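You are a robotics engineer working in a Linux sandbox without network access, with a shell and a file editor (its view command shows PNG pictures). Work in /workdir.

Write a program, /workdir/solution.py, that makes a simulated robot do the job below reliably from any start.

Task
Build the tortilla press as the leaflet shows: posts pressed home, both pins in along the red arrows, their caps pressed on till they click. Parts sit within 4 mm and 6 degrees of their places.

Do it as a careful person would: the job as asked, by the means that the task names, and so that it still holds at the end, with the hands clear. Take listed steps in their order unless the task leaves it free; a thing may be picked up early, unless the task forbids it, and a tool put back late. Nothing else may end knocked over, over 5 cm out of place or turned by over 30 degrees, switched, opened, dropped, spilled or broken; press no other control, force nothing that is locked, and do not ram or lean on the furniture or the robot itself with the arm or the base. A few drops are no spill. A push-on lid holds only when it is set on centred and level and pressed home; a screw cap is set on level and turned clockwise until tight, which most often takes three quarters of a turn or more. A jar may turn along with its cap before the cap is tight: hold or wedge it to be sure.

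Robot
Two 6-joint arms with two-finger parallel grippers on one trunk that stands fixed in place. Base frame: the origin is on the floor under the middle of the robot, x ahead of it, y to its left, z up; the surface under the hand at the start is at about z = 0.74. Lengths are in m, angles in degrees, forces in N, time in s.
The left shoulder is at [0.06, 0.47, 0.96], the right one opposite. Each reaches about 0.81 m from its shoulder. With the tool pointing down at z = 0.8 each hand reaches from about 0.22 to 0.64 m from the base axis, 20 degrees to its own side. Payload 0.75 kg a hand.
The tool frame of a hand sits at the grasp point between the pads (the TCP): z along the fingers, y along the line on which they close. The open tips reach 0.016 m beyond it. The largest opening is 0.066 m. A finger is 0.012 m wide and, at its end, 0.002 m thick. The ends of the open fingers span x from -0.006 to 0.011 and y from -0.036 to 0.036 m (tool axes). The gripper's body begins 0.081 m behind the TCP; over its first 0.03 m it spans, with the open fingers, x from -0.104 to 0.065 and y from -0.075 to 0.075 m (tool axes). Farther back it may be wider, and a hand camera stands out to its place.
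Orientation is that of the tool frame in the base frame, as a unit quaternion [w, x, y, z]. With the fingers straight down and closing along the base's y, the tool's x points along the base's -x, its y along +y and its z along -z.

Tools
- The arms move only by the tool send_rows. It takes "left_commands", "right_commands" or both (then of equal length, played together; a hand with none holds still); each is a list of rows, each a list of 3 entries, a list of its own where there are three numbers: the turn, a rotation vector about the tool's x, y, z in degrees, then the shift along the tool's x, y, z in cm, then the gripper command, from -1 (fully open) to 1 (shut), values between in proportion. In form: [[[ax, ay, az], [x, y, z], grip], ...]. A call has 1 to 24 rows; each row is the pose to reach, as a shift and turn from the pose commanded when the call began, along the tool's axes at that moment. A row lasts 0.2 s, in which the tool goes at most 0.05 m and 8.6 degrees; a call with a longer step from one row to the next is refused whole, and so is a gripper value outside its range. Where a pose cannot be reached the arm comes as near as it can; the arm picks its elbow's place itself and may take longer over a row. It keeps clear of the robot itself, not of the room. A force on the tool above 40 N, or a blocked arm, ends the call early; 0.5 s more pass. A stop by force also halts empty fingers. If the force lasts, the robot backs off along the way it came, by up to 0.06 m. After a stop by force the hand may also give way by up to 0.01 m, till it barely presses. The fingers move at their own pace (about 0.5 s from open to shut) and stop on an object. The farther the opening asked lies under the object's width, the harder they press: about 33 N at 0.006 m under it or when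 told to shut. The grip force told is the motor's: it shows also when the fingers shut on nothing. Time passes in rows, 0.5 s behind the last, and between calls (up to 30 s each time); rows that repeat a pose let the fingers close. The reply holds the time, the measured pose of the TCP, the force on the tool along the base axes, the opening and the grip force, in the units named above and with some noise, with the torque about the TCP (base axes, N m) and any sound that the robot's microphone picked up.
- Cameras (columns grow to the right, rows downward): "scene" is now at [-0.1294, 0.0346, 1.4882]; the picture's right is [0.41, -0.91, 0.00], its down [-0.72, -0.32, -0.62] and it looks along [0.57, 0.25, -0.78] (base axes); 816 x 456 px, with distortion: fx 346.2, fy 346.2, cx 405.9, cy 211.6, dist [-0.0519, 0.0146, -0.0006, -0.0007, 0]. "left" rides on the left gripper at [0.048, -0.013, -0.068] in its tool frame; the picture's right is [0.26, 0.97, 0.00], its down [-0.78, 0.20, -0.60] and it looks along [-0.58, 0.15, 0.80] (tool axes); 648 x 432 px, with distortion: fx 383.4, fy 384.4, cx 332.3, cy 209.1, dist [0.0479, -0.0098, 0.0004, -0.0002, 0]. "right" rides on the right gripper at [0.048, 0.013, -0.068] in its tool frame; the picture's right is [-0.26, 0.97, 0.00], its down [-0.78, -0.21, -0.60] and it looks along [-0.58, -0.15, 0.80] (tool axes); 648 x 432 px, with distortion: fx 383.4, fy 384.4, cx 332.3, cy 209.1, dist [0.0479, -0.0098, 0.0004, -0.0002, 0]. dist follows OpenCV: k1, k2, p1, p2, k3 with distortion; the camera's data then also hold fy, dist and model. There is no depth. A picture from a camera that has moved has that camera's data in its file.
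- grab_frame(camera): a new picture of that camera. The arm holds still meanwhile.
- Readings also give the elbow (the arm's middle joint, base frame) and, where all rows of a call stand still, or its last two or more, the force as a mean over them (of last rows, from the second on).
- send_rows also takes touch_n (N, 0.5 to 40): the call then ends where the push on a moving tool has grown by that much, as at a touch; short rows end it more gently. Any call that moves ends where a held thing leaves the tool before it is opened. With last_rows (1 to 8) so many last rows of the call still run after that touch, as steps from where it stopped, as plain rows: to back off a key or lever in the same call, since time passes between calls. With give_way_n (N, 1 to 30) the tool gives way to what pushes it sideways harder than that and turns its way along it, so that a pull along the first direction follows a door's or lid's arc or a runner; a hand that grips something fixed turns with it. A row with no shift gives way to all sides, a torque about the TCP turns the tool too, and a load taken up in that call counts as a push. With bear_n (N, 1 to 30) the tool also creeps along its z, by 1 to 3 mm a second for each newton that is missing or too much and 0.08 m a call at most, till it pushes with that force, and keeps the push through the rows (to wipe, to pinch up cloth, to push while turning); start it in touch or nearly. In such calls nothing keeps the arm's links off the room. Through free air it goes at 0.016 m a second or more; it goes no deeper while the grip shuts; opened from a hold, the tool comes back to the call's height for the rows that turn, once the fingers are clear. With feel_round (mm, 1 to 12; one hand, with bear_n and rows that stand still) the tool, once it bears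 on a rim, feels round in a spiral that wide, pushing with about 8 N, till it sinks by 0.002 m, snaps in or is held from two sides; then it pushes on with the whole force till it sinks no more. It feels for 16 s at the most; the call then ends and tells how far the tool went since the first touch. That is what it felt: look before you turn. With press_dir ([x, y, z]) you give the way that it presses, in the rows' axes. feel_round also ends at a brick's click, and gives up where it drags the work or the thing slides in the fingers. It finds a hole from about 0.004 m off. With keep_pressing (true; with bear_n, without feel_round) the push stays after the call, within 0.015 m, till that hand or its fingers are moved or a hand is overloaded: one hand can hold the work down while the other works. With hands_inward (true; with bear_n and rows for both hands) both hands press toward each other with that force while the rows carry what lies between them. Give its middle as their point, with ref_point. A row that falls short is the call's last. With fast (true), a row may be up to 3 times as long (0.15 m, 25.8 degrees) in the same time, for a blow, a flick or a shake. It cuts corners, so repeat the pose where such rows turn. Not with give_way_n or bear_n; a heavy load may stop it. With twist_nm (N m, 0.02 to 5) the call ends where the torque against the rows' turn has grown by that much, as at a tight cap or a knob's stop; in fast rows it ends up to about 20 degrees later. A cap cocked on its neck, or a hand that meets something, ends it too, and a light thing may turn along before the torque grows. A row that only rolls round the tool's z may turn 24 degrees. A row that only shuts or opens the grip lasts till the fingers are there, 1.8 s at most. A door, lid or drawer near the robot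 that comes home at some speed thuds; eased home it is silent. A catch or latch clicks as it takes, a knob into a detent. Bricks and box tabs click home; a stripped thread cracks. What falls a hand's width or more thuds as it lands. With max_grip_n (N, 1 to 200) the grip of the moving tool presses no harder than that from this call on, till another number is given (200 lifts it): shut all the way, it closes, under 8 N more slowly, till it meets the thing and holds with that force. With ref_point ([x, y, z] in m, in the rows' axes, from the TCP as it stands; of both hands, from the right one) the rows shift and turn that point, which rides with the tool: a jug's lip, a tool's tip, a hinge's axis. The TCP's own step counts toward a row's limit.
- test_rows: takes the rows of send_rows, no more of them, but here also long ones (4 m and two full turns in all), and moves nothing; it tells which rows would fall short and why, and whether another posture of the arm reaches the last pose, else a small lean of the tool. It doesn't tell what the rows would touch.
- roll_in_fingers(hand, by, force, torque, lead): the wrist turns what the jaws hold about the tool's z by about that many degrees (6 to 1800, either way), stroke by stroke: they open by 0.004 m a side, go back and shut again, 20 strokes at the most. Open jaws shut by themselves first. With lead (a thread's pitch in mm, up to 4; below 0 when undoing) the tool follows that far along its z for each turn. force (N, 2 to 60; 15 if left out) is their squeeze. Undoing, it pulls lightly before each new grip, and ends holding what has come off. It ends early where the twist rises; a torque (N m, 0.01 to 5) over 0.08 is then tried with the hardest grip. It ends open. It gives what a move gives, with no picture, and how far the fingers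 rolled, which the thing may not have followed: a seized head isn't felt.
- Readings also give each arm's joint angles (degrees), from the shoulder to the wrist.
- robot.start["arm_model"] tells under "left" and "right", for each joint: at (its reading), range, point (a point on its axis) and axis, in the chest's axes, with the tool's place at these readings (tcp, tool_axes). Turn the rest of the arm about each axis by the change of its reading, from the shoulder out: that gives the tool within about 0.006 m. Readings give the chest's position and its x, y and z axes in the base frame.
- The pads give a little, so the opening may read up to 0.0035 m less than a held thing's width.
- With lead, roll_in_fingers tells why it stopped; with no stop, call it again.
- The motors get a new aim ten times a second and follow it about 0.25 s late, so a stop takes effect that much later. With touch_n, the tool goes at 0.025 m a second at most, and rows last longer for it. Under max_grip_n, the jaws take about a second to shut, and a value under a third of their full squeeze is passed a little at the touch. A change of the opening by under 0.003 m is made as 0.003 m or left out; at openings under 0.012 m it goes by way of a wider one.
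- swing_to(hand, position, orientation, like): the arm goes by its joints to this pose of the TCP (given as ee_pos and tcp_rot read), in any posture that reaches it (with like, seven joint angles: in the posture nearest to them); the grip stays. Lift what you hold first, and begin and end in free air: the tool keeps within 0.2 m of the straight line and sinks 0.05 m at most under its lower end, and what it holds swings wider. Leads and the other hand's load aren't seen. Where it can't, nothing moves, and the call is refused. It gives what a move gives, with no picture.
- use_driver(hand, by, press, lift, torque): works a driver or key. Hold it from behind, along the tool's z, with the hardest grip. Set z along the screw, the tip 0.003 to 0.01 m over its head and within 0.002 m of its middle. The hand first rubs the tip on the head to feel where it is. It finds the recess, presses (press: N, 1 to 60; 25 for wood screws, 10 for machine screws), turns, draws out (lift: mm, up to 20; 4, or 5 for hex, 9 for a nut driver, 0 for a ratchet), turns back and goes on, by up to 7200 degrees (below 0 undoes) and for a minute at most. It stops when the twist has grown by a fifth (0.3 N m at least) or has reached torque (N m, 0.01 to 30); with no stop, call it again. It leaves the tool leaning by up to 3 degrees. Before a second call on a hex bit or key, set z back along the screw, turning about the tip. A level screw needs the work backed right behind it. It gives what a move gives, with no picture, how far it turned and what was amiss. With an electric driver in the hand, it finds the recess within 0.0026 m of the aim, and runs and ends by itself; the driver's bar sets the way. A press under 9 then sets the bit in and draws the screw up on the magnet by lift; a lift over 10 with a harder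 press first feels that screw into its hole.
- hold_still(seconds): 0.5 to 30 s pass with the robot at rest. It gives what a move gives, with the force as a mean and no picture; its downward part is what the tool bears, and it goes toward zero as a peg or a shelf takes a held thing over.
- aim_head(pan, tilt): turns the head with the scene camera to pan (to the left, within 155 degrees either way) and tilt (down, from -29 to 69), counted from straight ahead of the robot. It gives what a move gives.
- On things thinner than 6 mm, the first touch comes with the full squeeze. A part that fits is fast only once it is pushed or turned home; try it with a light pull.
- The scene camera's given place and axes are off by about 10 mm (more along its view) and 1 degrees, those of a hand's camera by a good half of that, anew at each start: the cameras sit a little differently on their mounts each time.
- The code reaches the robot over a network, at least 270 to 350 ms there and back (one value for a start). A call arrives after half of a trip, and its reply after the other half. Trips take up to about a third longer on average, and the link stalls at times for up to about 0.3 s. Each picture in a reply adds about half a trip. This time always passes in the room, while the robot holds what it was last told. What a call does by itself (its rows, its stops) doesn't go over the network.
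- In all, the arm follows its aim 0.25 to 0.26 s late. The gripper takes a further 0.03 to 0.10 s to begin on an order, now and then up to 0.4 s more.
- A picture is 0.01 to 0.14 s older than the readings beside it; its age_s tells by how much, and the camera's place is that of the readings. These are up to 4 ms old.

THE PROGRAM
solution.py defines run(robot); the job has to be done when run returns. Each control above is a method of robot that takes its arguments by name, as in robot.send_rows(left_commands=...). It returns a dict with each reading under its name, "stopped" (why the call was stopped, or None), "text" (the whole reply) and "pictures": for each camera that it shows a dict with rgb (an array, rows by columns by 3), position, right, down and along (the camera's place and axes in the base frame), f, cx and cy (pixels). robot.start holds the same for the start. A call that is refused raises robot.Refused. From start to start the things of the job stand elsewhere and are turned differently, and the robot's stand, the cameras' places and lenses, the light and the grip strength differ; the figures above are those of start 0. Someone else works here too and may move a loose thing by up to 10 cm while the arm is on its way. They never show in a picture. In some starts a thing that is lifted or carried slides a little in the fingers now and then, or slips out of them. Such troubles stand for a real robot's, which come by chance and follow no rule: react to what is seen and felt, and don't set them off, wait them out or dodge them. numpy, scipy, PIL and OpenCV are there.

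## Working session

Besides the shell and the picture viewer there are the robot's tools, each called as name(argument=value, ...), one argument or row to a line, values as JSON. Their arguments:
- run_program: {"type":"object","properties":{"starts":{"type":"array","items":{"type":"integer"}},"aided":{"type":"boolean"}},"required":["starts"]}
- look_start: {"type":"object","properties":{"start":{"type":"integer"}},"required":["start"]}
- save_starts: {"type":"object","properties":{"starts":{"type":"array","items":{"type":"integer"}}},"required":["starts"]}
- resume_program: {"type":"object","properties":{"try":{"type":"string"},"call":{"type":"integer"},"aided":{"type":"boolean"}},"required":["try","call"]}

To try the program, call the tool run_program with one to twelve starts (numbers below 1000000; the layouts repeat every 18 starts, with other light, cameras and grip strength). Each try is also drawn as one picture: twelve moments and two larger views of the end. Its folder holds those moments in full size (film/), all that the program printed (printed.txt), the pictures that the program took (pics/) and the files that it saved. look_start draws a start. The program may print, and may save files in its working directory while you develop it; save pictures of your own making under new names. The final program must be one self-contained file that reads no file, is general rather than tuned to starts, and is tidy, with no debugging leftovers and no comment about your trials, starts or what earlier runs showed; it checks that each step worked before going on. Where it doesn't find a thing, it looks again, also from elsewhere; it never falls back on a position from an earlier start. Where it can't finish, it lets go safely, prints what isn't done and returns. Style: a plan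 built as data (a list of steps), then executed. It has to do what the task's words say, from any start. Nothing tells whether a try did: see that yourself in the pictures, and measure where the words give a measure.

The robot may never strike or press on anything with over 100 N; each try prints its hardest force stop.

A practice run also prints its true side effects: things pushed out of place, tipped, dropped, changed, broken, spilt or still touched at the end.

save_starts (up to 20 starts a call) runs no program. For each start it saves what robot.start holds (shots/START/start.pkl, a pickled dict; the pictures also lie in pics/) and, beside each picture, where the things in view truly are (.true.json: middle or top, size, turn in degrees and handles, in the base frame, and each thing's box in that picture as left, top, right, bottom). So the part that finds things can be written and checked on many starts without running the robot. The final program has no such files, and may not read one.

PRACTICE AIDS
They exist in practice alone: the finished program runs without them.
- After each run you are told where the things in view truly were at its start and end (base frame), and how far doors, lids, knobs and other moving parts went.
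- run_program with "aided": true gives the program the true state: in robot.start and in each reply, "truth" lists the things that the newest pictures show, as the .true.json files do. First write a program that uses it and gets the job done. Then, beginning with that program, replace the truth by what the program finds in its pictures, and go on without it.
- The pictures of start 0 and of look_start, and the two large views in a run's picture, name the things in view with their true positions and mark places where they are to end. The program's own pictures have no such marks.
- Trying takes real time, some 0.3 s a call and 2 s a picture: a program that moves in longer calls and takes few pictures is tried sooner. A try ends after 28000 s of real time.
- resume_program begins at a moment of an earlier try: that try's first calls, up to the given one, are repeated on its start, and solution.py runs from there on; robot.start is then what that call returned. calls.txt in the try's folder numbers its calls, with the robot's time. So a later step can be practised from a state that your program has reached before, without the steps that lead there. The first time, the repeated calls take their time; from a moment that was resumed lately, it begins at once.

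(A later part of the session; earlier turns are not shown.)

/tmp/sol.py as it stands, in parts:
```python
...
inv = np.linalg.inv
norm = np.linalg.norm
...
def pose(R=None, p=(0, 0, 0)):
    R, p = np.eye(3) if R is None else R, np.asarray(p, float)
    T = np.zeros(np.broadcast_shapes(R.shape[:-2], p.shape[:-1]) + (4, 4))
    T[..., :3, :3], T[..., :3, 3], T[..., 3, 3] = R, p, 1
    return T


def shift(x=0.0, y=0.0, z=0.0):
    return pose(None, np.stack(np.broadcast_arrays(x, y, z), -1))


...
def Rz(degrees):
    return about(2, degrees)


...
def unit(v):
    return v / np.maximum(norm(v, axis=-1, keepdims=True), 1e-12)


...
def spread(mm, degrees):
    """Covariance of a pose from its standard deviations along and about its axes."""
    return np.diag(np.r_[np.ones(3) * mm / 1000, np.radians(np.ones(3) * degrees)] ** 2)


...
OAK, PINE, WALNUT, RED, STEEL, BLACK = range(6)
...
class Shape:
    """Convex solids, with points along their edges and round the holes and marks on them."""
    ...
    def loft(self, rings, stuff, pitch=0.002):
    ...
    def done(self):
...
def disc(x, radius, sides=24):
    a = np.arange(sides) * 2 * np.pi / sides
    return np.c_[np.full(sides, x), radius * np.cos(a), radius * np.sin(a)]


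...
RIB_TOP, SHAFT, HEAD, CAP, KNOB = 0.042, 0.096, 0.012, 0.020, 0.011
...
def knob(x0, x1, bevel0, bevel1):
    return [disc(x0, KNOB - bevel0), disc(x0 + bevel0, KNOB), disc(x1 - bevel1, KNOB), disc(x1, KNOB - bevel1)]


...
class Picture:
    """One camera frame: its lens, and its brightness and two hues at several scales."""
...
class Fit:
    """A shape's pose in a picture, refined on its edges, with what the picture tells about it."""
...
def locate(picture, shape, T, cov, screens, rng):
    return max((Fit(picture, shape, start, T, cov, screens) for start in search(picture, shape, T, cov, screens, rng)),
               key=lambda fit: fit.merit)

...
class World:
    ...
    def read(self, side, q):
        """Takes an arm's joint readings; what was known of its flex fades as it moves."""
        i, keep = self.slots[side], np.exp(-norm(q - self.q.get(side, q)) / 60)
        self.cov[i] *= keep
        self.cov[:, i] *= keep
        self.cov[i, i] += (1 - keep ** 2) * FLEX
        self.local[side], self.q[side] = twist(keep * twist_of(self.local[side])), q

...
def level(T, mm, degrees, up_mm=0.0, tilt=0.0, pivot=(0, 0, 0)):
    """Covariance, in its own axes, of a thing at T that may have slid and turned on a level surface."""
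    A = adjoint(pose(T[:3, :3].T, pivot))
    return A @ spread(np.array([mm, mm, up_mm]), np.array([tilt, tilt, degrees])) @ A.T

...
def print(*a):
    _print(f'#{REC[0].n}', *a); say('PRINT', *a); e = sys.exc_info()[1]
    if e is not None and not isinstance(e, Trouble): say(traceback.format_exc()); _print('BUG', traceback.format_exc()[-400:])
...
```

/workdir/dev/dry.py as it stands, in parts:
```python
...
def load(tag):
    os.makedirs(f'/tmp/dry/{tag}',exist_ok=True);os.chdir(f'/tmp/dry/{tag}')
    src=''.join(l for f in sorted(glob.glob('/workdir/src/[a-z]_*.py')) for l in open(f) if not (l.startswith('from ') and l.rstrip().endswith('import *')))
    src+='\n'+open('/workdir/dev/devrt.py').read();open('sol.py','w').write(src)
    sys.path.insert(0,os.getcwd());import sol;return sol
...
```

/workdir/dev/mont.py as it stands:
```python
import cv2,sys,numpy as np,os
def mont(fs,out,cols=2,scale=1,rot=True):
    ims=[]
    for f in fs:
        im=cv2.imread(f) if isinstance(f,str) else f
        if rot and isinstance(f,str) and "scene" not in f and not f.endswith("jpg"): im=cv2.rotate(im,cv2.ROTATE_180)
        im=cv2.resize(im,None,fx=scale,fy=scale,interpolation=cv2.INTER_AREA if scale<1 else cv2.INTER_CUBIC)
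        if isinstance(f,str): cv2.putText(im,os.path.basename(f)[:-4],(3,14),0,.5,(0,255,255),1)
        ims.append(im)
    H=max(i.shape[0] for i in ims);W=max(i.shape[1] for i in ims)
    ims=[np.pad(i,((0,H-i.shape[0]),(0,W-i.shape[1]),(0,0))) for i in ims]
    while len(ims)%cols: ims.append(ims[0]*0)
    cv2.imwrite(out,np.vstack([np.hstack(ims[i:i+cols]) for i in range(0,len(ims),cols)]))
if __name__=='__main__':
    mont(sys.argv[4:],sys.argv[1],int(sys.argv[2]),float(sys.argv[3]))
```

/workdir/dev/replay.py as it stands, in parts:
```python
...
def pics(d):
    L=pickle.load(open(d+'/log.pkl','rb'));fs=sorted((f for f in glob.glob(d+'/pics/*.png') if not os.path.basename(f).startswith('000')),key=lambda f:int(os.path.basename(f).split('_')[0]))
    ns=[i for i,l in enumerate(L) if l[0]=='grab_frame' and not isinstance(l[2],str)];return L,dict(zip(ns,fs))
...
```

```bash
cd /workdir; cat > dev/final.py <<'E'
# pin and cap offsets along the base's x through the truth in the log
import pickle,glob,sys,numpy as np,re
for d in sorted(glob.glob(f'runs/{sys.argv[1]}*')):
    L=pickle.load(open(d+'/log.pkl','rb'))
    marks=[(int(m[1]),int(m[2])) for m in re.finditer(r'#(\d+)\s+======== (\d+)',open(d+'/log.txt').read())]
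    print(d[-7:]); last={}
    for i,(n,k,r) in enumerate(L):
        if n=='grab_frame' and isinstance(r,dict) and r.get('truth'):
            T=r['truth']; b=[x for x in T if 'base' in x['name']]
            if not b: continue
            b=b[0]; c=np.array(b['centre']); a=np.radians(b['yaw_deg'] if 'yaw_deg' in b else b.get('turn',b.get('yaw',0)))
            R=np.array([[np.cos(a),np.sin(a),0],[-np.sin(a),np.cos(a),0],[0,0,1]])
            step=max([s for m,s in marks if m<=i],default=0)
            for x in T:
                if x['name'] in('steel pin','red cap'):
                    p=R@(np.array(x['centre'])-c)*1e3
                    if abs(abs(p[1])-112)<4 and p[2]>40 and abs(p[0])<60: last[(step,x['name'][-3:],int(np.sign(p[1])))]=p
    print('   ',' '.join(f'{s}{n}{"+-"[y<0]}:{p[0]:.1f}' for (s,n,y),p in sorted(last.items())))
if len(sys.argv)>2: print(T[0],T[3])
E
python3 dev/final.py 012 1; python3 dev/final.py 011
```

```text
start48
    7pin+:0.0 8cap+:55.1 8pin+:1.0 9cap+:50.1 9pin+:0.0 10cap+:50.1 10pin-:1.0 10pin+:0.0 11cap-:57.0 11cap+:50.1 11pin-:1.0 11pin+:0.0 12cap-:52.0 12cap+:50.1 12pin-:2.0 12pin+:0.0
start50
    7pin+:1.8 8cap+:58.0 8pin+:1.8 9cap+:51.0 9pin+:1.8 10cap+:51.0 10pin-:0.1 10pin+:1.8 11cap-:58.5 11cap+:52.0 11pin-:1.3 11pin+:1.8 12cap-:50.5 12cap+:51.0 12pin-:0.3 12pin+:0.8
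start51
    7pin+:1.0 8cap+:58.0 8pin+:1.0 9cap+:51.0 9pin+:1.0 10cap+:51.0 10pin-:0.0 10pin+:1.0 11cap-:56.0 11cap+:51.0 11pin-:1.0 11pin+:1.0 12cap-:52.0 12cap+:50.0 12pin-:2.0 12pin+:-0.0
start52
    7pin+:-0.2 8cap+:55.0 8pin+:-0.2 9cap+:50.0 9pin+:-0.1 10cap+:50.0 10pin-:1.3 10pin+:-0.1 11cap-:57.5 11cap+:49.0 11pin-:1.3 11pin+:-1.1 12cap-:51.5 12cap+:49.0 12pin-:1.3 12pin+:-0.2
start53
    7pin+:0.2 8cap+:57.4 8pin+:0.2 9cap+:51.3 9pin+:1.2 10cap+:51.3 10pin-:0.8 10pin+:1.2 11cap-:57.0 11cap+:51.3 11pin-:0.8 11pin+:1.2 12cap-:50.9 12cap+:51.4 12pin-:0.7 12pin+:1.2
start54
    7pin+:-1.1 8cap+:55.9 8pin+:-0.1 9cap+:50.9 9pin+:0.9 10cap+:50.9 10pin-:0.1 10pin+:0.9 11cap-:50.1 11cap+:50.0 11pin-:-0.9 11pin+:-0.1 12cap-:50.1 12cap+:50.0 12pin-:0.1 12pin+:-0.1
start55
    7pin+:0.0 8pin+:0.0 9cap+:50.0 9pin+:0.0 10cap+:50.0 10pin-:1.0 10pin+:0.0 11cap-:57.0 11cap+:50.0 11pin-:1.0 11pin+:0.0 12cap-:50.0 12cap+:51.0 12pin-:-0.0 12pin+:1.0
start57
    7pin+:0.2 8cap+:56.5 8pin+:1.3 9cap+:50.6 9pin+:0.2 10cap+:50.6 10pin-:0.7 10pin+:0.2 11cap+:49.6 11pin-:0.8 11pin+:-0.7 12cap-:51.0 12cap+:48.5 12pin-:1.7 12pin+:-0.8
start58
    7pin+:1.1 8cap+:58.2 8pin+:1.1 9cap+:50.3 9pin+:0.2 10cap+:50.3 10pin-:1.8 10pin+:0.2 11cap+:52.2 11pin-:0.8 11pin+:2.1 12cap-:50.0 12cap+:50.3 12pin-:-0.2 12pin+:0.2
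start60
    7pin+:2.2 8cap+:56.4 8pin+:0.2 9cap+:50.4 9pin+:0.2 10cap+:50.4 10pin-:0.8 10pin+:0.2 11cap-:59.0 11cap+:50.4 11pin-:1.7 11pin+:0.2 12cap-:49.9 12cap+:50.4 12pin-:0.8 12pin+:0.2
start62
    
start65
    7pin+:0.1 8cap+:59.2 8pin+:1.1 9cap+:50.1 9pin+:0.1 10cap+:50.1 10pin-:-2.1 10pin+:0.1 11cap-:58.0 11cap+:50.2 11pin-:-0.1 11pin+:0.1 12cap-:50.0 12cap+:50.1 12pin-:-0.1 12pin+:0.1
{'name': 'tortilla press base', 'centre': [0.411, 0.049, 0.757], 'size': [0.17, 0.276, 0.034], 'yaw': -92.0, 'tilt': 0, 'foot_top_z': [0.74, 0.774]} {'name': 'steel pin', 'centre': [0.523, 0.045, 0.804], 'size': [0.022, 0.022, 0.108], 'yaw': 178.0, 'tilt': 90, 'foot_top_z': [0.789, 0.82]}
start36
    
start37
    7pin+:0.0 8cap+:59.0 8pin+:0.0 9cap+:50.0 9pin+:0.0 10cap+:50.0 10pin-:-0.9 10pin+:-0.0 11cap+:50.0 11pin-:0.1 11pin+:-0.0 12cap-:49.1 12cap+:50.9 12pin-:-1.0 12pin+:1.0
start38
    7pin+:-0.4 8cap+:58.1 8pin+:0.4 9cap+:52.2 9pin+:1.4 10cap+:52.2 10pin-:0.6 10pin+:1.4 11cap-:59.3 11cap+:52.2 11pin-:0.6 11pin+:1.4 12cap-:50.1 12cap+:52.2 12pin-:0.6 12pin+:1.4
start40
    7pin+:0.2 8cap+:55.3 8pin+:0.2 9cap+:49.3 9pin+:-0.8 10cap+:49.3 10pin-:-0.2 10pin+:-0.8 11cap-:58.9 11cap+:49.3 11pin-:1.8 11pin+:-0.8 12cap-:50.8 12cap+:49.3 12pin-:0.8 12pin+:-0.8
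start41
    7pin+:-0.7 8cap+:56.7 8pin+:0.3 9cap+:50.6 9pin+:0.3 10cap+:50.6 10pin-:1.8 10pin+:0.3 11cap-:57.0 11cap+:50.6 11pin-:1.7 11pin+:0.3 12cap-:50.9 12cap+:49.6 12pin-:1.8 12pin+:-0.7
start42
    
start43
    7pin+:1.6 8cap+:58.3 8pin+:1.4 9cap+:51.2 9pin+:1.6 10cap+:51.2 10pin-:0.6 10pin+:1.6 11cap-:56.1 11cap+:51.2 11pin-:0.4 11pin+:1.6 12cap-:50.1 12cap+:51.2 12pin-:-0.4 12pin+:1.6
start44
    
start45
    7pin+:-0.2 8cap+:55.0 8pin+:-0.1 9cap+:49.0 9pin+:-1.1 10cap+:49.0 10pin-:0.2 10pin+:-1.1 11cap-:57.3 11cap+:49.0 11pin-:2.1 11pin+:-1.1 12cap-:51.3 12cap+:49.0 12pin-:1.2 12pin+:-1.1
start46
    7pin+:0.3 8cap+:58.3 8pin+:0.4 9cap+:51.2 9pin+:1.6 10cap+:51.2 10pin-:0.6 10pin+:1.6 11cap-:57.4 11cap+:51.2 11pin-:0.6 11pin+:1.6 12cap-:50.1 12cap+:50.1 12pin-:0.6 12pin+:0.4
start47
    7pin+:0.1 8cap+:58.1 8pin+:0.1 9cap+:50.2 9pin+:0.1 10cap+:50.2 10pin-:-1.1 10pin+:0.1 11cap-:56.9 11cap+:49.2 11pin-:1.9 11pin+:-0.9 12cap-:50.9 12cap+:48.1 12pin-:0.9 12pin+:-1.9
start49
    7pin+:1.9 8cap+:60.0 8pin+:-0.0 9cap+:49.9 9pin+:-0.1 10cap+:49.9 10pin-:0.0 10pin+:-0.1 11cap+:49.9 11pin-:1.0 11pin+:-0.1 12cap-:49.1 12cap+:50.9 12pin-:-0.9 12pin+:0.9
```

```bash
cd /workdir; ls runs/012_start53/pics | tail -60 | tr '\n' ' '; python3 dev/mont.py /tmp/a.png 2 1.0 runs/012_start53/v0603.jpg runs/012_start53/v0605.jpg runs/012_start53/v0619.jpg runs/012_start53/v0624.jpg
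```

```text
665_scene.json 665_scene.png 669_left.json 669_left.png 674_right.json 674_right.png 678_left.json 678_left.png 680_left.json 680_left.png 689_scene.json 689_scene.png 692_left.json 692_left.png 696_right.json 696_right.png 700_left.json 700_left.png 702_left.json 702_left.png 713_scene.json 713_scene.png 716_left.json 716_left.png 720_right.json 720_right.png 724_left.json 724_left.png 726_left.json 726_left.png 735_scene.json 735_scene.png 740_left.json 740_left.png 745_right.json 745_right.png 749_left.json 749_left.png 751_left.json 751_left.png 760_scene.json 760_scene.png 763_left.json 763_left.png 767_right.json 767_right.png 771_left.json 771_left.png 773_left.json 773_left.png 782_scene.json 782_scene.png 785_left.json 785_left.png 789_right.json 789_right.png 793_left.json 793_left.png 795_left.json 795_left.png [ WARN:0@0.012] global loadsave.cpp:275 findDecoder imread_('runs/012_start53/v0603.jpg'): can't open/read file: check file path/integrity
Traceback (most recent call last):
  File "/workdir/dev/mont.py", line 15, in <module>
    mont(sys.argv[4:],sys.argv[1],int(sys.argv[2]),float(sys.argv[3]))
    ~~~~^^^^^^^^^^^^^^^^^^^^^^^^^^^^^^^^^^^^^^^^^^^^^^^^^^^^^^^^^^^^^^
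  File "/workdir/dev/mont.py", line 7, in mont
    im=cv2.resize(im,None,fx=scale,fy=scale,interpolation=cv2.INTER_AREA if scale<1 else cv2.INTER_CUBIC)
cv2.error: OpenCV(4.12.0) /io/opencv/modules/imgproc/src/resize.cpp:4208: error: (-215:Assertion failed) !ssize.empty() in function 'resize'
```

View /tmp/a.png

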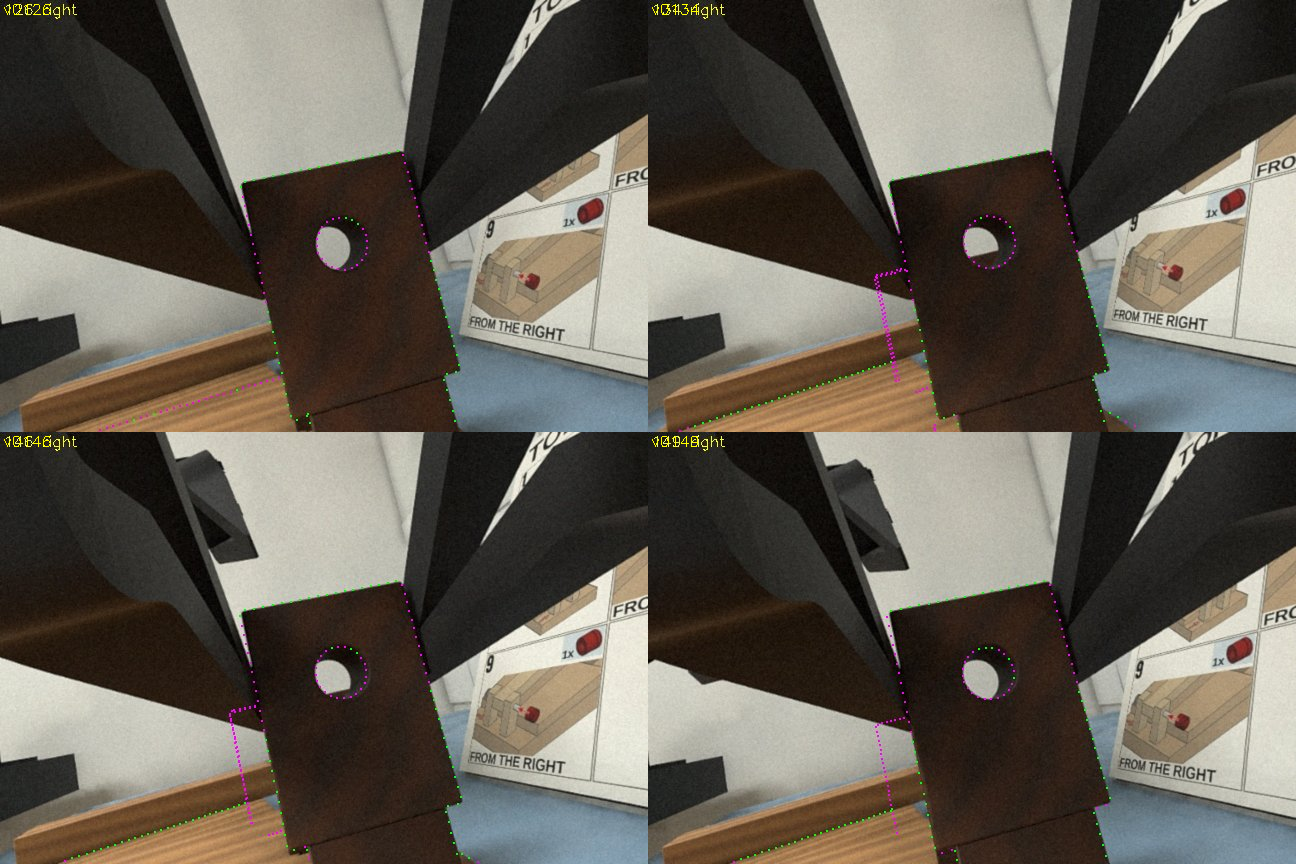

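```bash
cd /workdir; cat dev/mont.py; sed -i 's/mont(sys.argv\[4:\]/mont([f for f in sys.argv[4:] if __import__("os").path.exists(f)]/' dev/mont.py; python3 dev/mont.py /tmp/a.png 2 1.0 runs/012_start53/v0605.jpg runs/012_start53/v0630.jpg runs/012_start53/pics/749_left.png runs/012_start53/pics/751_left.png runs/012_start53/v0619.jpg runs/012_start53/v0624.jpg
```

```text
import cv2,sys,numpy as np,os
def mont(fs,out,cols=2,scale=1,rot=True):
    ims=[]
    for f in fs:
        im=cv2.imread(f) if isinstance(f,str) else f
        if rot and isinstance(f,str) and "scene" not in f and not f.endswith("jpg"): im=cv2.rotate(im,cv2.ROTATE_180)
        im=cv2.resize(im,None,fx=scale,fy=scale,interpolation=cv2.INTER_AREA if scale<1 else cv2.INTER_CUBIC)
        if isinstance(f,str): cv2.putText(im,os.path.basename(f)[:-4],(3,14),0,.5,(0,255,255),1)
        ims.append(im)
    H=max(i.shape[0] for i in ims);W=max(i.shape[1] for i in ims)
    ims=[np.pad(i,((0,H-i.shape[0]),(0,W-i.shape[1]),(0,0))) for i in ims]
    while len(ims)%cols: ims.append(ims[0]*0)
    cv2.imwrite(out,np.vstack([np.hstack(ims[i:i+cols]) for i in range(0,len(ims),cols)]))
if __name__=='__main__':
    mont(sys.argv[4:],sys.argv[1],int(sys.argv[2]),float(sys.argv[3]))
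```

View /tmp/a.png

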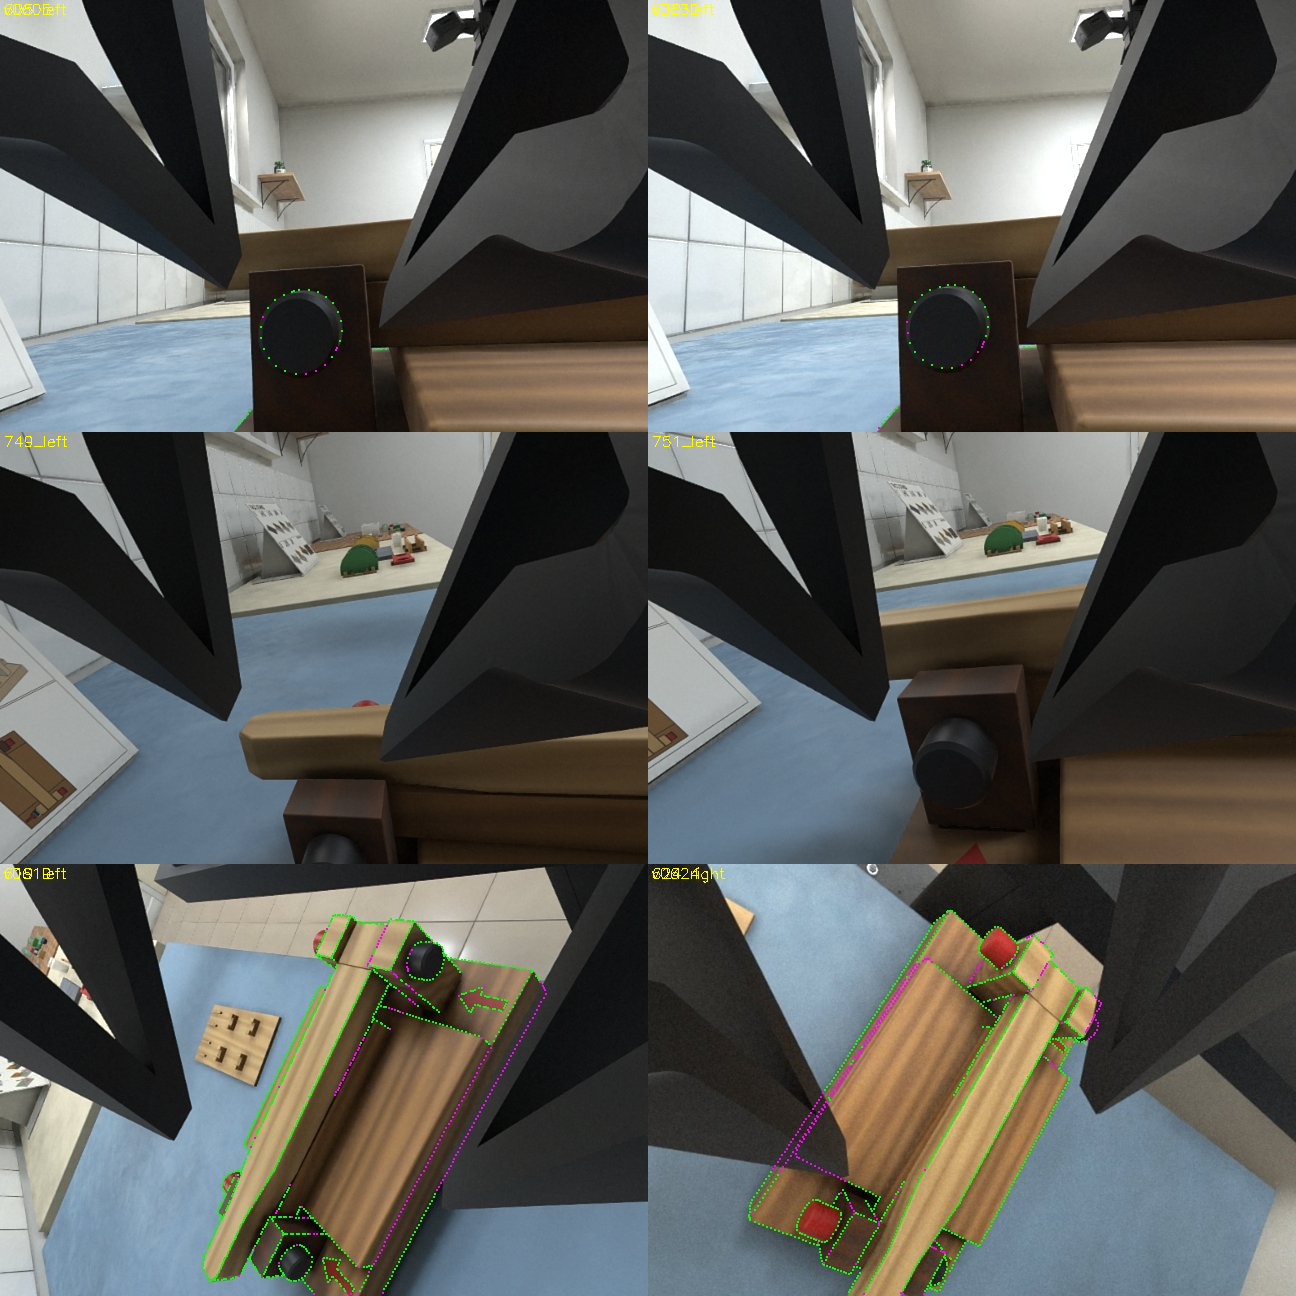

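```bash
cd /workdir; W=150 dev/lg 012_start53 301 362 'unseen|< route|< picks|> confirm|> back_off|take_view True|(short|tall) post [12]: True|base: True|plate: True' | grep -E 'pin' | head -40
```

```text
#301 ======== 7 plate pin t=573.8 cpu=54
#301 > begin pin[-39. 112. 65.]
#304 scene pin 1: True seen 29 sh 0.86 su 0 [-0. -0. -0. 0. -0. 0.] err [2.1 -1.6 -0.4]
#304 scene pin 2: True seen 28 sh 0.66 su 0 [0. -0. -0. -0. 0. 0.] err [2.1 -1.1 -0.3]
#304 > offer (pin 1 pin 2) pin[-39. 112. 65.] (left right)
#304 > bring (pin 1 pin 2) pin[-39. 112. 65.] (left right)
#304 < placings left pin 1 1.3 n 10 
#304 < placings right pin 1 inf n 0 
#304 > pick_for (pin 1 pin 2) {left right}
#304 > pick right pin 1 G[51. 0. 11. 0. 180. 0.] [349. -247. 757. -0. -0. -86.] [31. 12. 121. -0. 46. 116.]
#304 > close_on right pin 1 G[51. 0. 11. 0. 180. 0.] [31. 12. 121. -0. 46. 116.]
#307 right pin 1: True seen 106 sh 0.93 su 2 [-0.8 -0.4 -0. -0. 0.2 -0.] err [1.9 -1.4 -0.3]
#309 right pin 1: True seen 161 sh 0.86 su 3 [-0.7 -0.6 -0.2 0. 0.4 0.2] err [1.8 -1.2 -0.3]
#313 right pin 1: True seen 112 sh 1.00 su 0 [0. -0. 0.1 0. -0.1 -0.1] err [2. -0.2 -0.1]
#313 < placings right pin 1 inf n 0 
#313 > pass_over right pin 1 [38. 12. 114. 55. 35. 79.] [0. 0. 0. -150. -0. -0.] G[-14. 0. 10. 0. 120. 0.] [39. 28. 99. 95. 56. 23.]
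#316 right pin 1: True seen 116 sh 0.97 su 0 [-0. 0. 0.2 0. 0.1 0.] err [1.6 -0.3 -0.4]
#316 > close_on left pin 1 G[-14. 0. 10. 0. 120. 0.] [39. 28. 99. 95. 56. 23.]
#319 left pin 1: True seen 71 sh 1.00 su 1 [-1.7 0.4 0.5 -0. 0.4 -0.] err [2.5 0.3 0.3]
#321 left pin 1: True seen 88 sh 0.96 su 1 [-0.7 -0.2 -0.2 0. 0.1 0.] err [2.5 0.7 1.2]
#326 left pin 1: True seen 60 sh 0.95 su 0 [-0.3 -0. -0. -0. 1.3 0.2] err [2.5 0.7 1.]
#326 < placings left pin 1 1.4 n 1 
#332 left pin 1: True seen 61 sh 0.98 su 0 [-0.1 -0. -0.1 -0. 1.1 0.1] err [2.4 1.6 -1.]
#336 right pin 1: True seen 53 sh 0.91 su 2 [-0.2 -0.5 1.1 0.1 -0.9 0.] err [2.3 3. -0.6]
#337 > enter left pin 1 pin[-39. 112. 65.] (right left)
#337 > line_up left pin 1 pin[-39. 112. 65.] 0.0995 (right left) [0. 0. 0.]
#339 right pin 1: True seen 141 sh 0.84 su 1 [0.2 -0.1 -0.1 -0. -0.2 0.5] err [2.3 1.6 1.2]
#339 left pin 1: True seen 60 sh 0.99 su 0 [-0.1 -0.1 0. -0. 0. -0.] err [2.3 1.6 1.1]
#344 right pin 1: True seen 132 sh 0.85 su 1 [0.5 -0.1 -0.3 -0. -0. -0.1] err [1.9 1.8 1.2]
#344 left pin 1: True seen 60 sh 1.00 su 0 [-0.1 -0. 0. 0. -0. -0.] err [1.9 1.9 1.2]
#350 right pin 1: True seen 117 sh 0.83 su 0 [0.2 -0.1 0. 0. 0.4 0.1] err [2. 1.5 0.5]
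#350 left pin 1: True seen 60 sh 1.00 su 0 [-0.2 -0. -0. -0. -0.1 -0.] err [2. 1.6 0.5]
#356 > finish plate pin (right left) 0.009
#362 right pin 1: True seen 50 sh 0.94 su 1 [1.3 -0.1 0. -0. -0.2 -0.5] err [2.6 0.6 1.]
#362 left pin 1: True seen 49 sh 0.98 su 1 [-0.4 0.1 -0.3 -0. -0. -0.1] err [2.7 0.7 0.9]
```

```bash
cd /workdir; python3 - <<'E'
import cv2,numpy as np
ims=[cv2.imread(f'runs/012_start53/v0{n}.jpg') for n in (307,309,313,321)]
cv2.imwrite('/tmp/a.png',np.vstack([np.hstack(ims[:2]),np.hstack(ims[2:])]))
E
```

```text
(no output)
```

View /tmp/a.png

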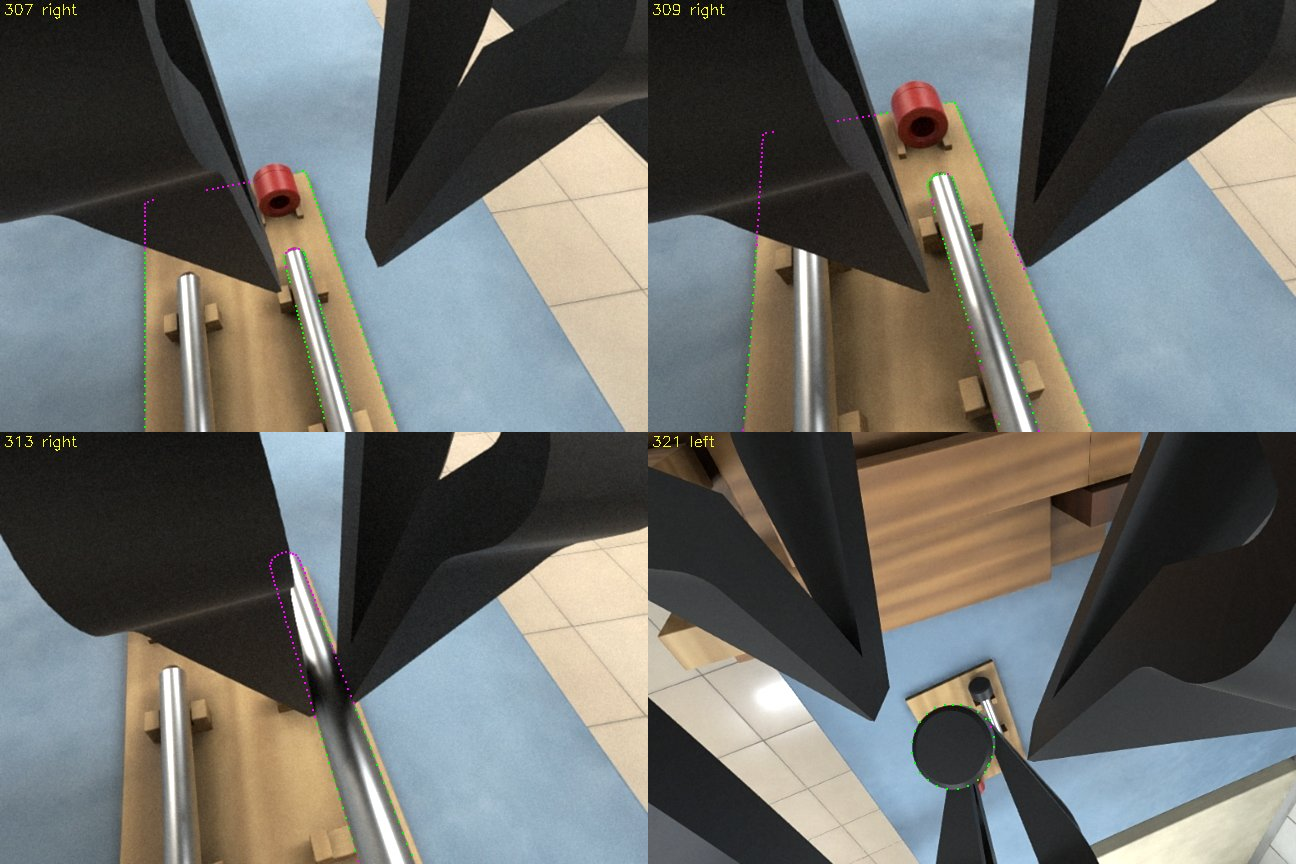

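```bash
cd /workdir; grep -h -E "(left|right) pin [12]: True seen (1[0-9][0-9]|[6-9][0-9])" runs/012_start55/log.txt | awk '{print $1,$2,$3,$4,$7}' | tr '\n' ';'; cat dev/replay.py | head -40; cat dev/fitview.py | head -30
```

```text
#336 right pin 2: 140;#342 right pin 2: 155;#346 right pin 2: 159;#365 right pin 2: 69;#368 right pin 2: 120;#377 right pin 2: 103;#495 right pin 1: 159;#501 right pin 1: 158;#506 right pin 1: 158;#525 right pin 1: 149;#528 right pin 1: 148;#536 right pin 1: 131;#572 right pin 1: 62;# replays a run with its own solution.py and dumps every spot() with the state before it
import sys,glob,pickle,os,copy,importlib.util,numpy as np,cv2
def pics(d):
    L=pickle.load(open(d+'/log.pkl','rb'));fs=sorted((f for f in glob.glob(d+'/pics/*.png') if not os.path.basename(f).startswith('000')),key=lambda f:int(os.path.basename(f).split('_')[0]))
    ns=[i for i,l in enumerate(L) if l[0]=='grab_frame' and not isinstance(l[2],str)];return L,dict(zip(ns,fs))
class Refused(Exception): pass
class Play:
    Refused=Refused
    def __init__(s,d): s.L,s.P=pics(d);s.start=pickle.load(open(d+'/start.pkl','rb'));s.i=0
    def __getattr__(s,n):
        def f(**k):
            s.i+=1
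            if s.i>=len(s.L): raise SystemExit
            l=s.L[s.i];assert l[0]==n,(s.i,n,l[0])
            if isinstance(l[2],str): raise Refused(l[2])
            r=copy.deepcopy(l[2])
            if n=='grab_frame': r['pictures'][k['camera']]['rgb']=cv2.imread(s.P[s.i])[:,:,::-1].copy()
            return r
        return f
if __name__=='__main__':
    d=glob.glob(f'/workdir/runs/{sys.argv[1]}*')[0];o='/tmp/rp/'+os.path.basename(d);os.makedirs(o,exist_ok=True);os.chdir(o)
    sp=importlib.util.spec_from_file_location('sol',d+'/solution.py');S=importlib.util.module_from_spec(sp);sys.modules['sol']=S;sp.loader.exec_module(S)
    R=Play(d);out=[];spot=S.Looker.spot;S.overlay=lambda *a:0;S.keep=lambda *a:0
    def spy(self,p,name,stays=False):
        w=self.world;cam=p.camera.split()[0];i=max(n for n in R.P if n<=R.i and R.P[n].endswith(cam+'.png'))
        e=dict(n=i,file=R.P[i],camera=cam,name=name,kind=w.kind[name],parent=w.parent[name],T=w.at(name,p.camera),cov=w.doubt(name,p.camera),screens=self.screens(p.camera,name),
               hidden=np.packbits(p.hidden),table=p.table,local=w.local[name],cam=w.at(p.camera),hand=w.at(w.parent[name],p.camera) if w.parent[name] else None,truth=R.L[i][2].get('truth'))
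        e['result']=r=spot(self,p,name,stays);f=p.fits[name];e.update(fit=f.T,share=f.share,seen=f.seen,after=w.at(name,p.camera));out.append(e);return r
    S.Looker.spot=spy;S.run(R);pickle.dump(out,open(f'/tmp/rp/{os.path.basename(d)}.pkl','wb'));print(len(out),R.i,len(R.L))
# usage: fitview.py run:call[:name] ... -> /tmp/a.png, crops with the narrow (green/magenta) fit
import sys,pickle,json; sys.path.insert(0,'/workdir/src')
from h_look import *
def picture(e):
    dd=json.load(open(e['file'][:-3]+'json'));dd['rgb']=cv2.imread(e['file'])[:,:,::-1].copy();p=Picture(dd,e['table']);p.table=e['table']
    p.hidden=np.unpackbits(e['hidden'])[:p.hidden.size].reshape(p.hidden.shape);return p
DS={}
def entry(run,n,name):
    if run not in DS: DS[run]=pickle.load(open(f'/tmp/rp/{run}.pkl','rb'))
    return [e for e in DS[run] if e['n']==n and name in e['name']][-1]
def crop(p,f,text,size=(420,400)):
    uv=f.edges.uv;uv=uv[p.index(uv)[1]];c=(uv.min(0)+uv.max(0))/2;k=min(4,.85*min(np.array(size)/(uv.max(0)-uv.min(0))))
    M=np.array([[-k,0,size[0]/2+k*c[0]],[0,-k,size[1]/2+k*c[1]]]);im=cv2.warpAffine(cv2.convertScaleAbs(p.rgb[:,:,::-1],alpha=1.4),M,size,flags=cv2.INTER_CUBIC)
    for q,g in zip(f.edges.uv,f.good):
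        x,y=np.rint(M@np.r_[q,1]).astype(int)
        if 0<=x<size[0] and 0<=y<size[1]: im[y:y+2,x:x+2]=(0,255,0) if g>.4 else (255,0,255)
    cv2.putText(im,text,(3,14),0,.5,(0,255,255),1);return im
def sheet(ims,cols=4):
    ims+=[0*ims[0]]*(-len(ims)%cols);cv2.imwrite('/tmp/a.png',np.vstack([np.hstack(ims[i:i+cols]) for i in range(0,len(ims),cols)]))
if __name__=='__main__':
    ims=[]
    for a in sys.argv[1:]:
        r,n,name=a.split(':');e=entry(r,int(n),name);p=picture(e)
        cov=e['cov']+spread(.4,.3)+(in_fingers(e['local'],6,12) if e['parent'] in SIDES else 0)
        f=locate(p,SHAPES[e['kind']],e['T'],cov,e['screens'],np.random.default_rng(0));ims.append(crop(p,f,f'{a[4:]} {f.share:.2f}'))
    sheet(ims)
```

```bash
cd /workdir; python3 - <<'E'
import cv2,numpy as np
ims=[cv2.imread(f'runs/012_start55/v0{n}.jpg') for n in (336,342,365,495)]
cv2.imwrite('/tmp/a.png',np.vstack([np.hstack(ims[:2]),np.hstack(ims[2:])]))
E
(timeout 500 python3 dev/replay.py 012_start55 2>&1 | tail -1)
```

```text
140 147 646
```

View /tmp/a.png

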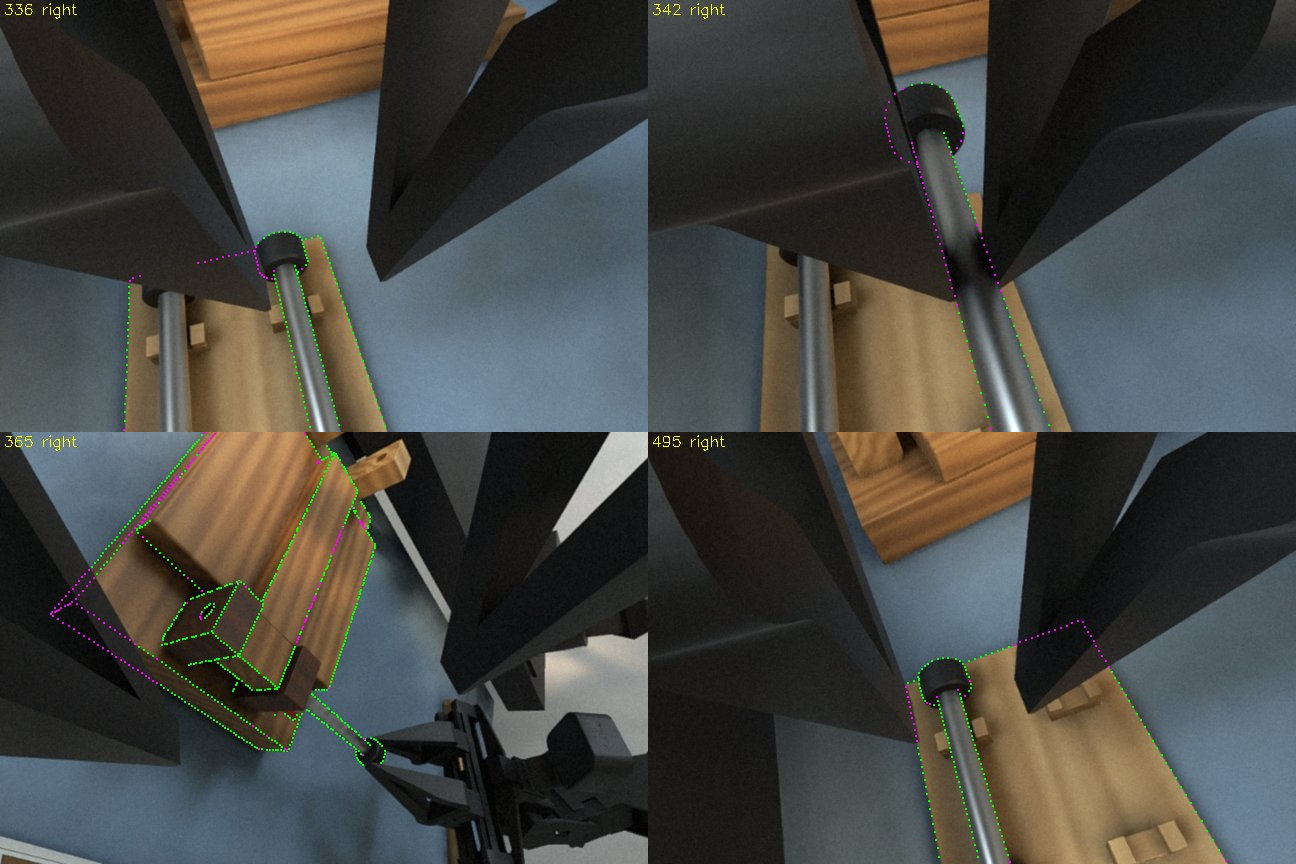

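```bash
cd /workdir; cat > /tmp/hd.py <<'E'
import sys,json,glob,pickle; sys.path.insert(0,'src'); sys.path.insert(0,'dev')
from h_look import *
from replay import pics
def pin(head):
    s=Shape().loft(knob(-0.012,head-0.012,0.0016,0.0006),BLACK)
    return s.loft([disc(head-0.012,0.0049),disc(SHAFT-0.002,0.0049),disc(SHAFT,0.0029)],STEEL).done()
shapes={h:pin(h/1000) for h in (11,12,13,14,15)}
rng=np.random.default_rng(0); tot={h:0 for h in shapes}; n=0
for d in sorted(glob.glob('runs/012_*'))[:8]:
    L,P=pics(d)
    for i,f in P.items():
        if 'scene' in f or i>300: continue
        dd=json.load(open(f[:-3]+'json'))
        for t in L[i][2].get('truth') or []:
            if t['name']!='steel pin': continue
            p0=np.array(dd['position']); c=np.array(t['centre']); v=c-p0
            a=np.radians(t['yaw']+90); ax=np.array([np.cos(a),np.sin(a),0])
            if norm(v)>0.24 or abs(unit(v)@ax)>0.4 or unit(v)@dd['along']<0.85: continue
            rest=[x for x in L[i][2]['truth'] if x['name']=='pin rest']
            if not rest: continue
            if (np.array(rest[0]['centre'])-c)@ax<0: ax=-ax
            dd['rgb']=cv2.imread(f)[:,:,::-1].copy(); p=Picture(dd)
            T=pose(None,c)@Rz(np.degrees(np.arctan2(ax[1],ax[0])))@shift(-0.042)
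            f0=locate(p,shapes[13],inv(p.told)@T,level(T,10,3,5,2,(0.042,0,0)),[],rng)
            if f0.share<0.8 or f0.seen<60: continue
            m={h:Fit(p,s,f0.T,f0.T,spread(2,1),[]) for h,s in shapes.items()}
            print(d[-2:],i,f'{norm(v):.2f}',{h:round(x.merit,1) for h,x in m.items()}); n+=1
            for h in m: tot[h]+=m[h].merit
print(n,tot)
E
timeout 500 python3 /tmp/hd.py | tail -20
```

```text
48 280 0.16 {11: np.float64(39.9), 12: np.float64(41.7), 13: np.float64(44.1), 14: np.float64(44.2), 15: np.float64(41.0)}
51 17 0.23 {11: np.float64(35.1), 12: np.float64(34.5), 13: np.float64(33.4), 14: np.float64(34.3), 15: np.float64(33.5)}
51 175 0.18 {11: np.float64(55.9), 12: np.float64(55.2), 13: np.float64(56.1), 14: np.float64(56.3), 15: np.float64(53.9)}
51 175 0.21 {11: np.float64(32.4), 12: np.float64(34.0), 13: np.float64(32.9), 14: np.float64(35.0), 15: np.float64(35.8)}
51 178 0.18 {11: np.float64(55.8), 12: np.float64(58.0), 13: np.float64(55.8), 14: np.float64(54.4), 15: np.float64(55.4)}
52 80 0.22 {11: np.float64(52.2), 12: np.float64(52.9), 13: np.float64(54.7), 14: np.float64(55.3), 15: np.float64(53.3)}
53 54 0.17 {11: np.float64(37.7), 12: np.float64(35.0), 13: np.float64(37.0), 14: np.float64(35.9), 15: np.float64(39.3)}
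55 17 0.24 {11: np.float64(28.7), 12: np.float64(27.4), 13: np.float64(27.8), 14: np.float64(27.2), 15: np.float64(25.5)}
55 17 0.23 {11: np.float64(41.3), 12: np.float64(41.1), 13: np.float64(41.9), 14: np.float64(43.8), 15: np.float64(43.3)}
9 {11: np.float64(378.8685393800644), 12: np.float64(379.7970375243831), 13: np.float64(383.7275248339933), 14: np.float64(386.2817360632047), 15: np.float64(381.09298728776446)}
```

```bash
cd /workdir; W=130 dev/lg 012_start48 560 601 'scene|< route|< picks|> confirm|> back_off|take_view True|take_stock' | grep -v -E ': True' ; echo; W=130 dev/lg 012_start48 560 601 'zzz' | grep -E '(left|right) (pin|cap).*True'; echo;  W=130 dev/lg 012_start51 729 748 'scene|< route|< picks|> confirm|> back_off|take_view True|take_stock' | grep -E 'cap|PRINT'
```

```text
#562 ======== 12 look the press over t=1050.2 cpu=105
#562 > check_press (short post[-29. 112. 34.] short post[29. 112. 34.] tall post[-29. -112. 34.] tall p
#569 left short post 2: unseen
#569 left plate: False seen 187 sh 0.50 su 2 [-0.4 0.4 -0.2 -0. -0.1 -0.1] err [-3.4 -0.8 0.1]
#569 left pin 2: unseen
#569 left cap 1: unseen
#569 left cap 2: unseen
#573 right short post 1: unseen
#573 right pin 2: unseen
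#573 right pin 1: unseen
#574 PRINT look the press over: the plate pin is not seen in its place
#574 > recover
#574 > check_press (short post[-29. 112. 34.] short post[29. 112. 34.] tall post[-29. -112. 34.] tall p
#578 left short post 2: unseen
#578 left cap 1: unseen
#578 left cap 2: unseen
#582 right short post 1: unseen
#582 right short post 2: False seen 27 sh 0.13 su 0 [-0. -0.1 -0.1 0. -0. -0.] err [-3.6 -0. 0.3]
#582 right pin 2: unseen
#582 right cap 1: unseen
#582 right pin 1: unseen
#583 PRINT look the press over: the second short post is not seen in its place
#583 > recover
#583 > check_press (short post[-29. 112. 34.] short post[29. 112. 34.] tall post[-29. -112. 34.] tall p
#587 left short post 2: unseen
#587 left plate: False seen 188 sh 0.50 su 1 [-0.1 0.1 -0.3 -0. -0.1 -0.1] err [-3.5 -0.4 0.]
#587 left cap 1: unseen
#587 left pin 1: unseen
#587 left cap 2: unseen
#591 right short post 1: unseen
#591 right pin 2: unseen
#591 right pin 1: unseen
#591 right cap 2: unseen
#592 PRINT look the press over: the lever pin is not seen in its place
#592 > recover
#592 > check_press (short post[-29. 112. 34.] short post[29. 112. 34.] tall post[-29. -112. 34.] tall p
#596 left cap 2: unseen
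#600 right short post 1: unseen
#600 right plate: False seen 149 sh 0.37 su 0 [0.1 0.2 0.2 0.1 -0.1 0.] err [-3.6 -0.5 0.]
#600 right pin 2: unseen
#600 right pin 1: unseen
#601 PRINT The press is built.
#601 END 1131.6 cpu=118

#569 left pin 1: True seen 36 sh 0.78 su 1 [-1.3 0.1 0.2 -0. 0.1 0.] err [-3.1 -0.3 0.5]
#573 right cap 1: True seen 43 sh 1.00 su 1 [0.2 -0.6 -0.2 0. 0. -0.2] err [-3.2 -1.7 0.8]
#573 right cap 2: True seen 48 sh 1.00 su 1 [-0.4 -0.4 0. -0. -0. -0.1] err [-3.3 -0.8 0.6]
#578 left pin 2: True seen 33 sh 0.69 su 0 [-0.8 0.1 0. -0. 0. -0.] err [-3.2 -1.4 1.2]
#578 left pin 1: True seen 21 sh 0.86 su 1 [0.5 -0.1 -0. -0. -0. 0.1] err [-3.2 -0.6 0.5]
#582 right cap 2: True seen 15 sh 1.00 su 0 [-0. 0.2 -0.1 0. 0. 0.] err [-3.3 -0.8 0.6]
#587 left pin 2: True seen 34 sh 0.74 su 0 [-0.2 0. -0.1 0. 0. 0.] err [-3.3 -0.9 1.2]
#591 right cap 1: True seen 44 sh 0.95 su 1 [-0.3 -0.3 0.1 -0. -0. -0.] err [-3.6 -1.2 0.9]
#596 left pin 2: True seen 34 sh 0.78 su 0 [0.2 0. 0.1 0. 0. 0.] err [-3.3 -1.3 1.3]
#596 left cap 1: True seen 15 sh 1.00 su 1 [-0.3 -0.1 -0.3 -0. 0.1 -0.] err [-3.5 -1. 0.8]
#596 left pin 1: True seen 32 sh 0.79 su 0 [-0.4 0.1 0.1 -0. 0. 0.1] err [-3.4 0.1 0.5]
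#600 right cap 1: True seen 36 sh 0.92 su 0 [0.2 0.1 -0. -0. 0. -0.] err [-3.5 -1.1 0.8]
#600 right cap 2: True seen 56 sh 0.97 su 0 [0.1 0. 0. -0. -0.1 0.1] err [-3.4 -0.8 0.6]

#729 PRINT look the press over: the lever pin had to be pushed home
#734 left cap 1: True seen 32 sh 0.96 su 1 [-0.8 -0.2 -0.1 0. 0. 0.] err [-2.8 -0.4 0.4]
#734 left cap 2: unseen
#738 right cap 1: unseen
#738 right cap 2: unseen
#739 PRINT look the press over: the lever cap is not seen in its place
#743 left cap 1: True seen 41 sh 0.99 su 1 [0.5 0.2 -0.2 -0. 0.1 -0.] err [-2.7 -0.2 0.4]
#743 left cap 2: True seen 51 sh 1.00 su 1 [0.2 -0.3 -0.3 0. 0. 0.] err [-2.5 -1. 1.1]
#747 right cap 1: unseen
#747 right cap 2: unseen
#748 PRINT The press is built.
```

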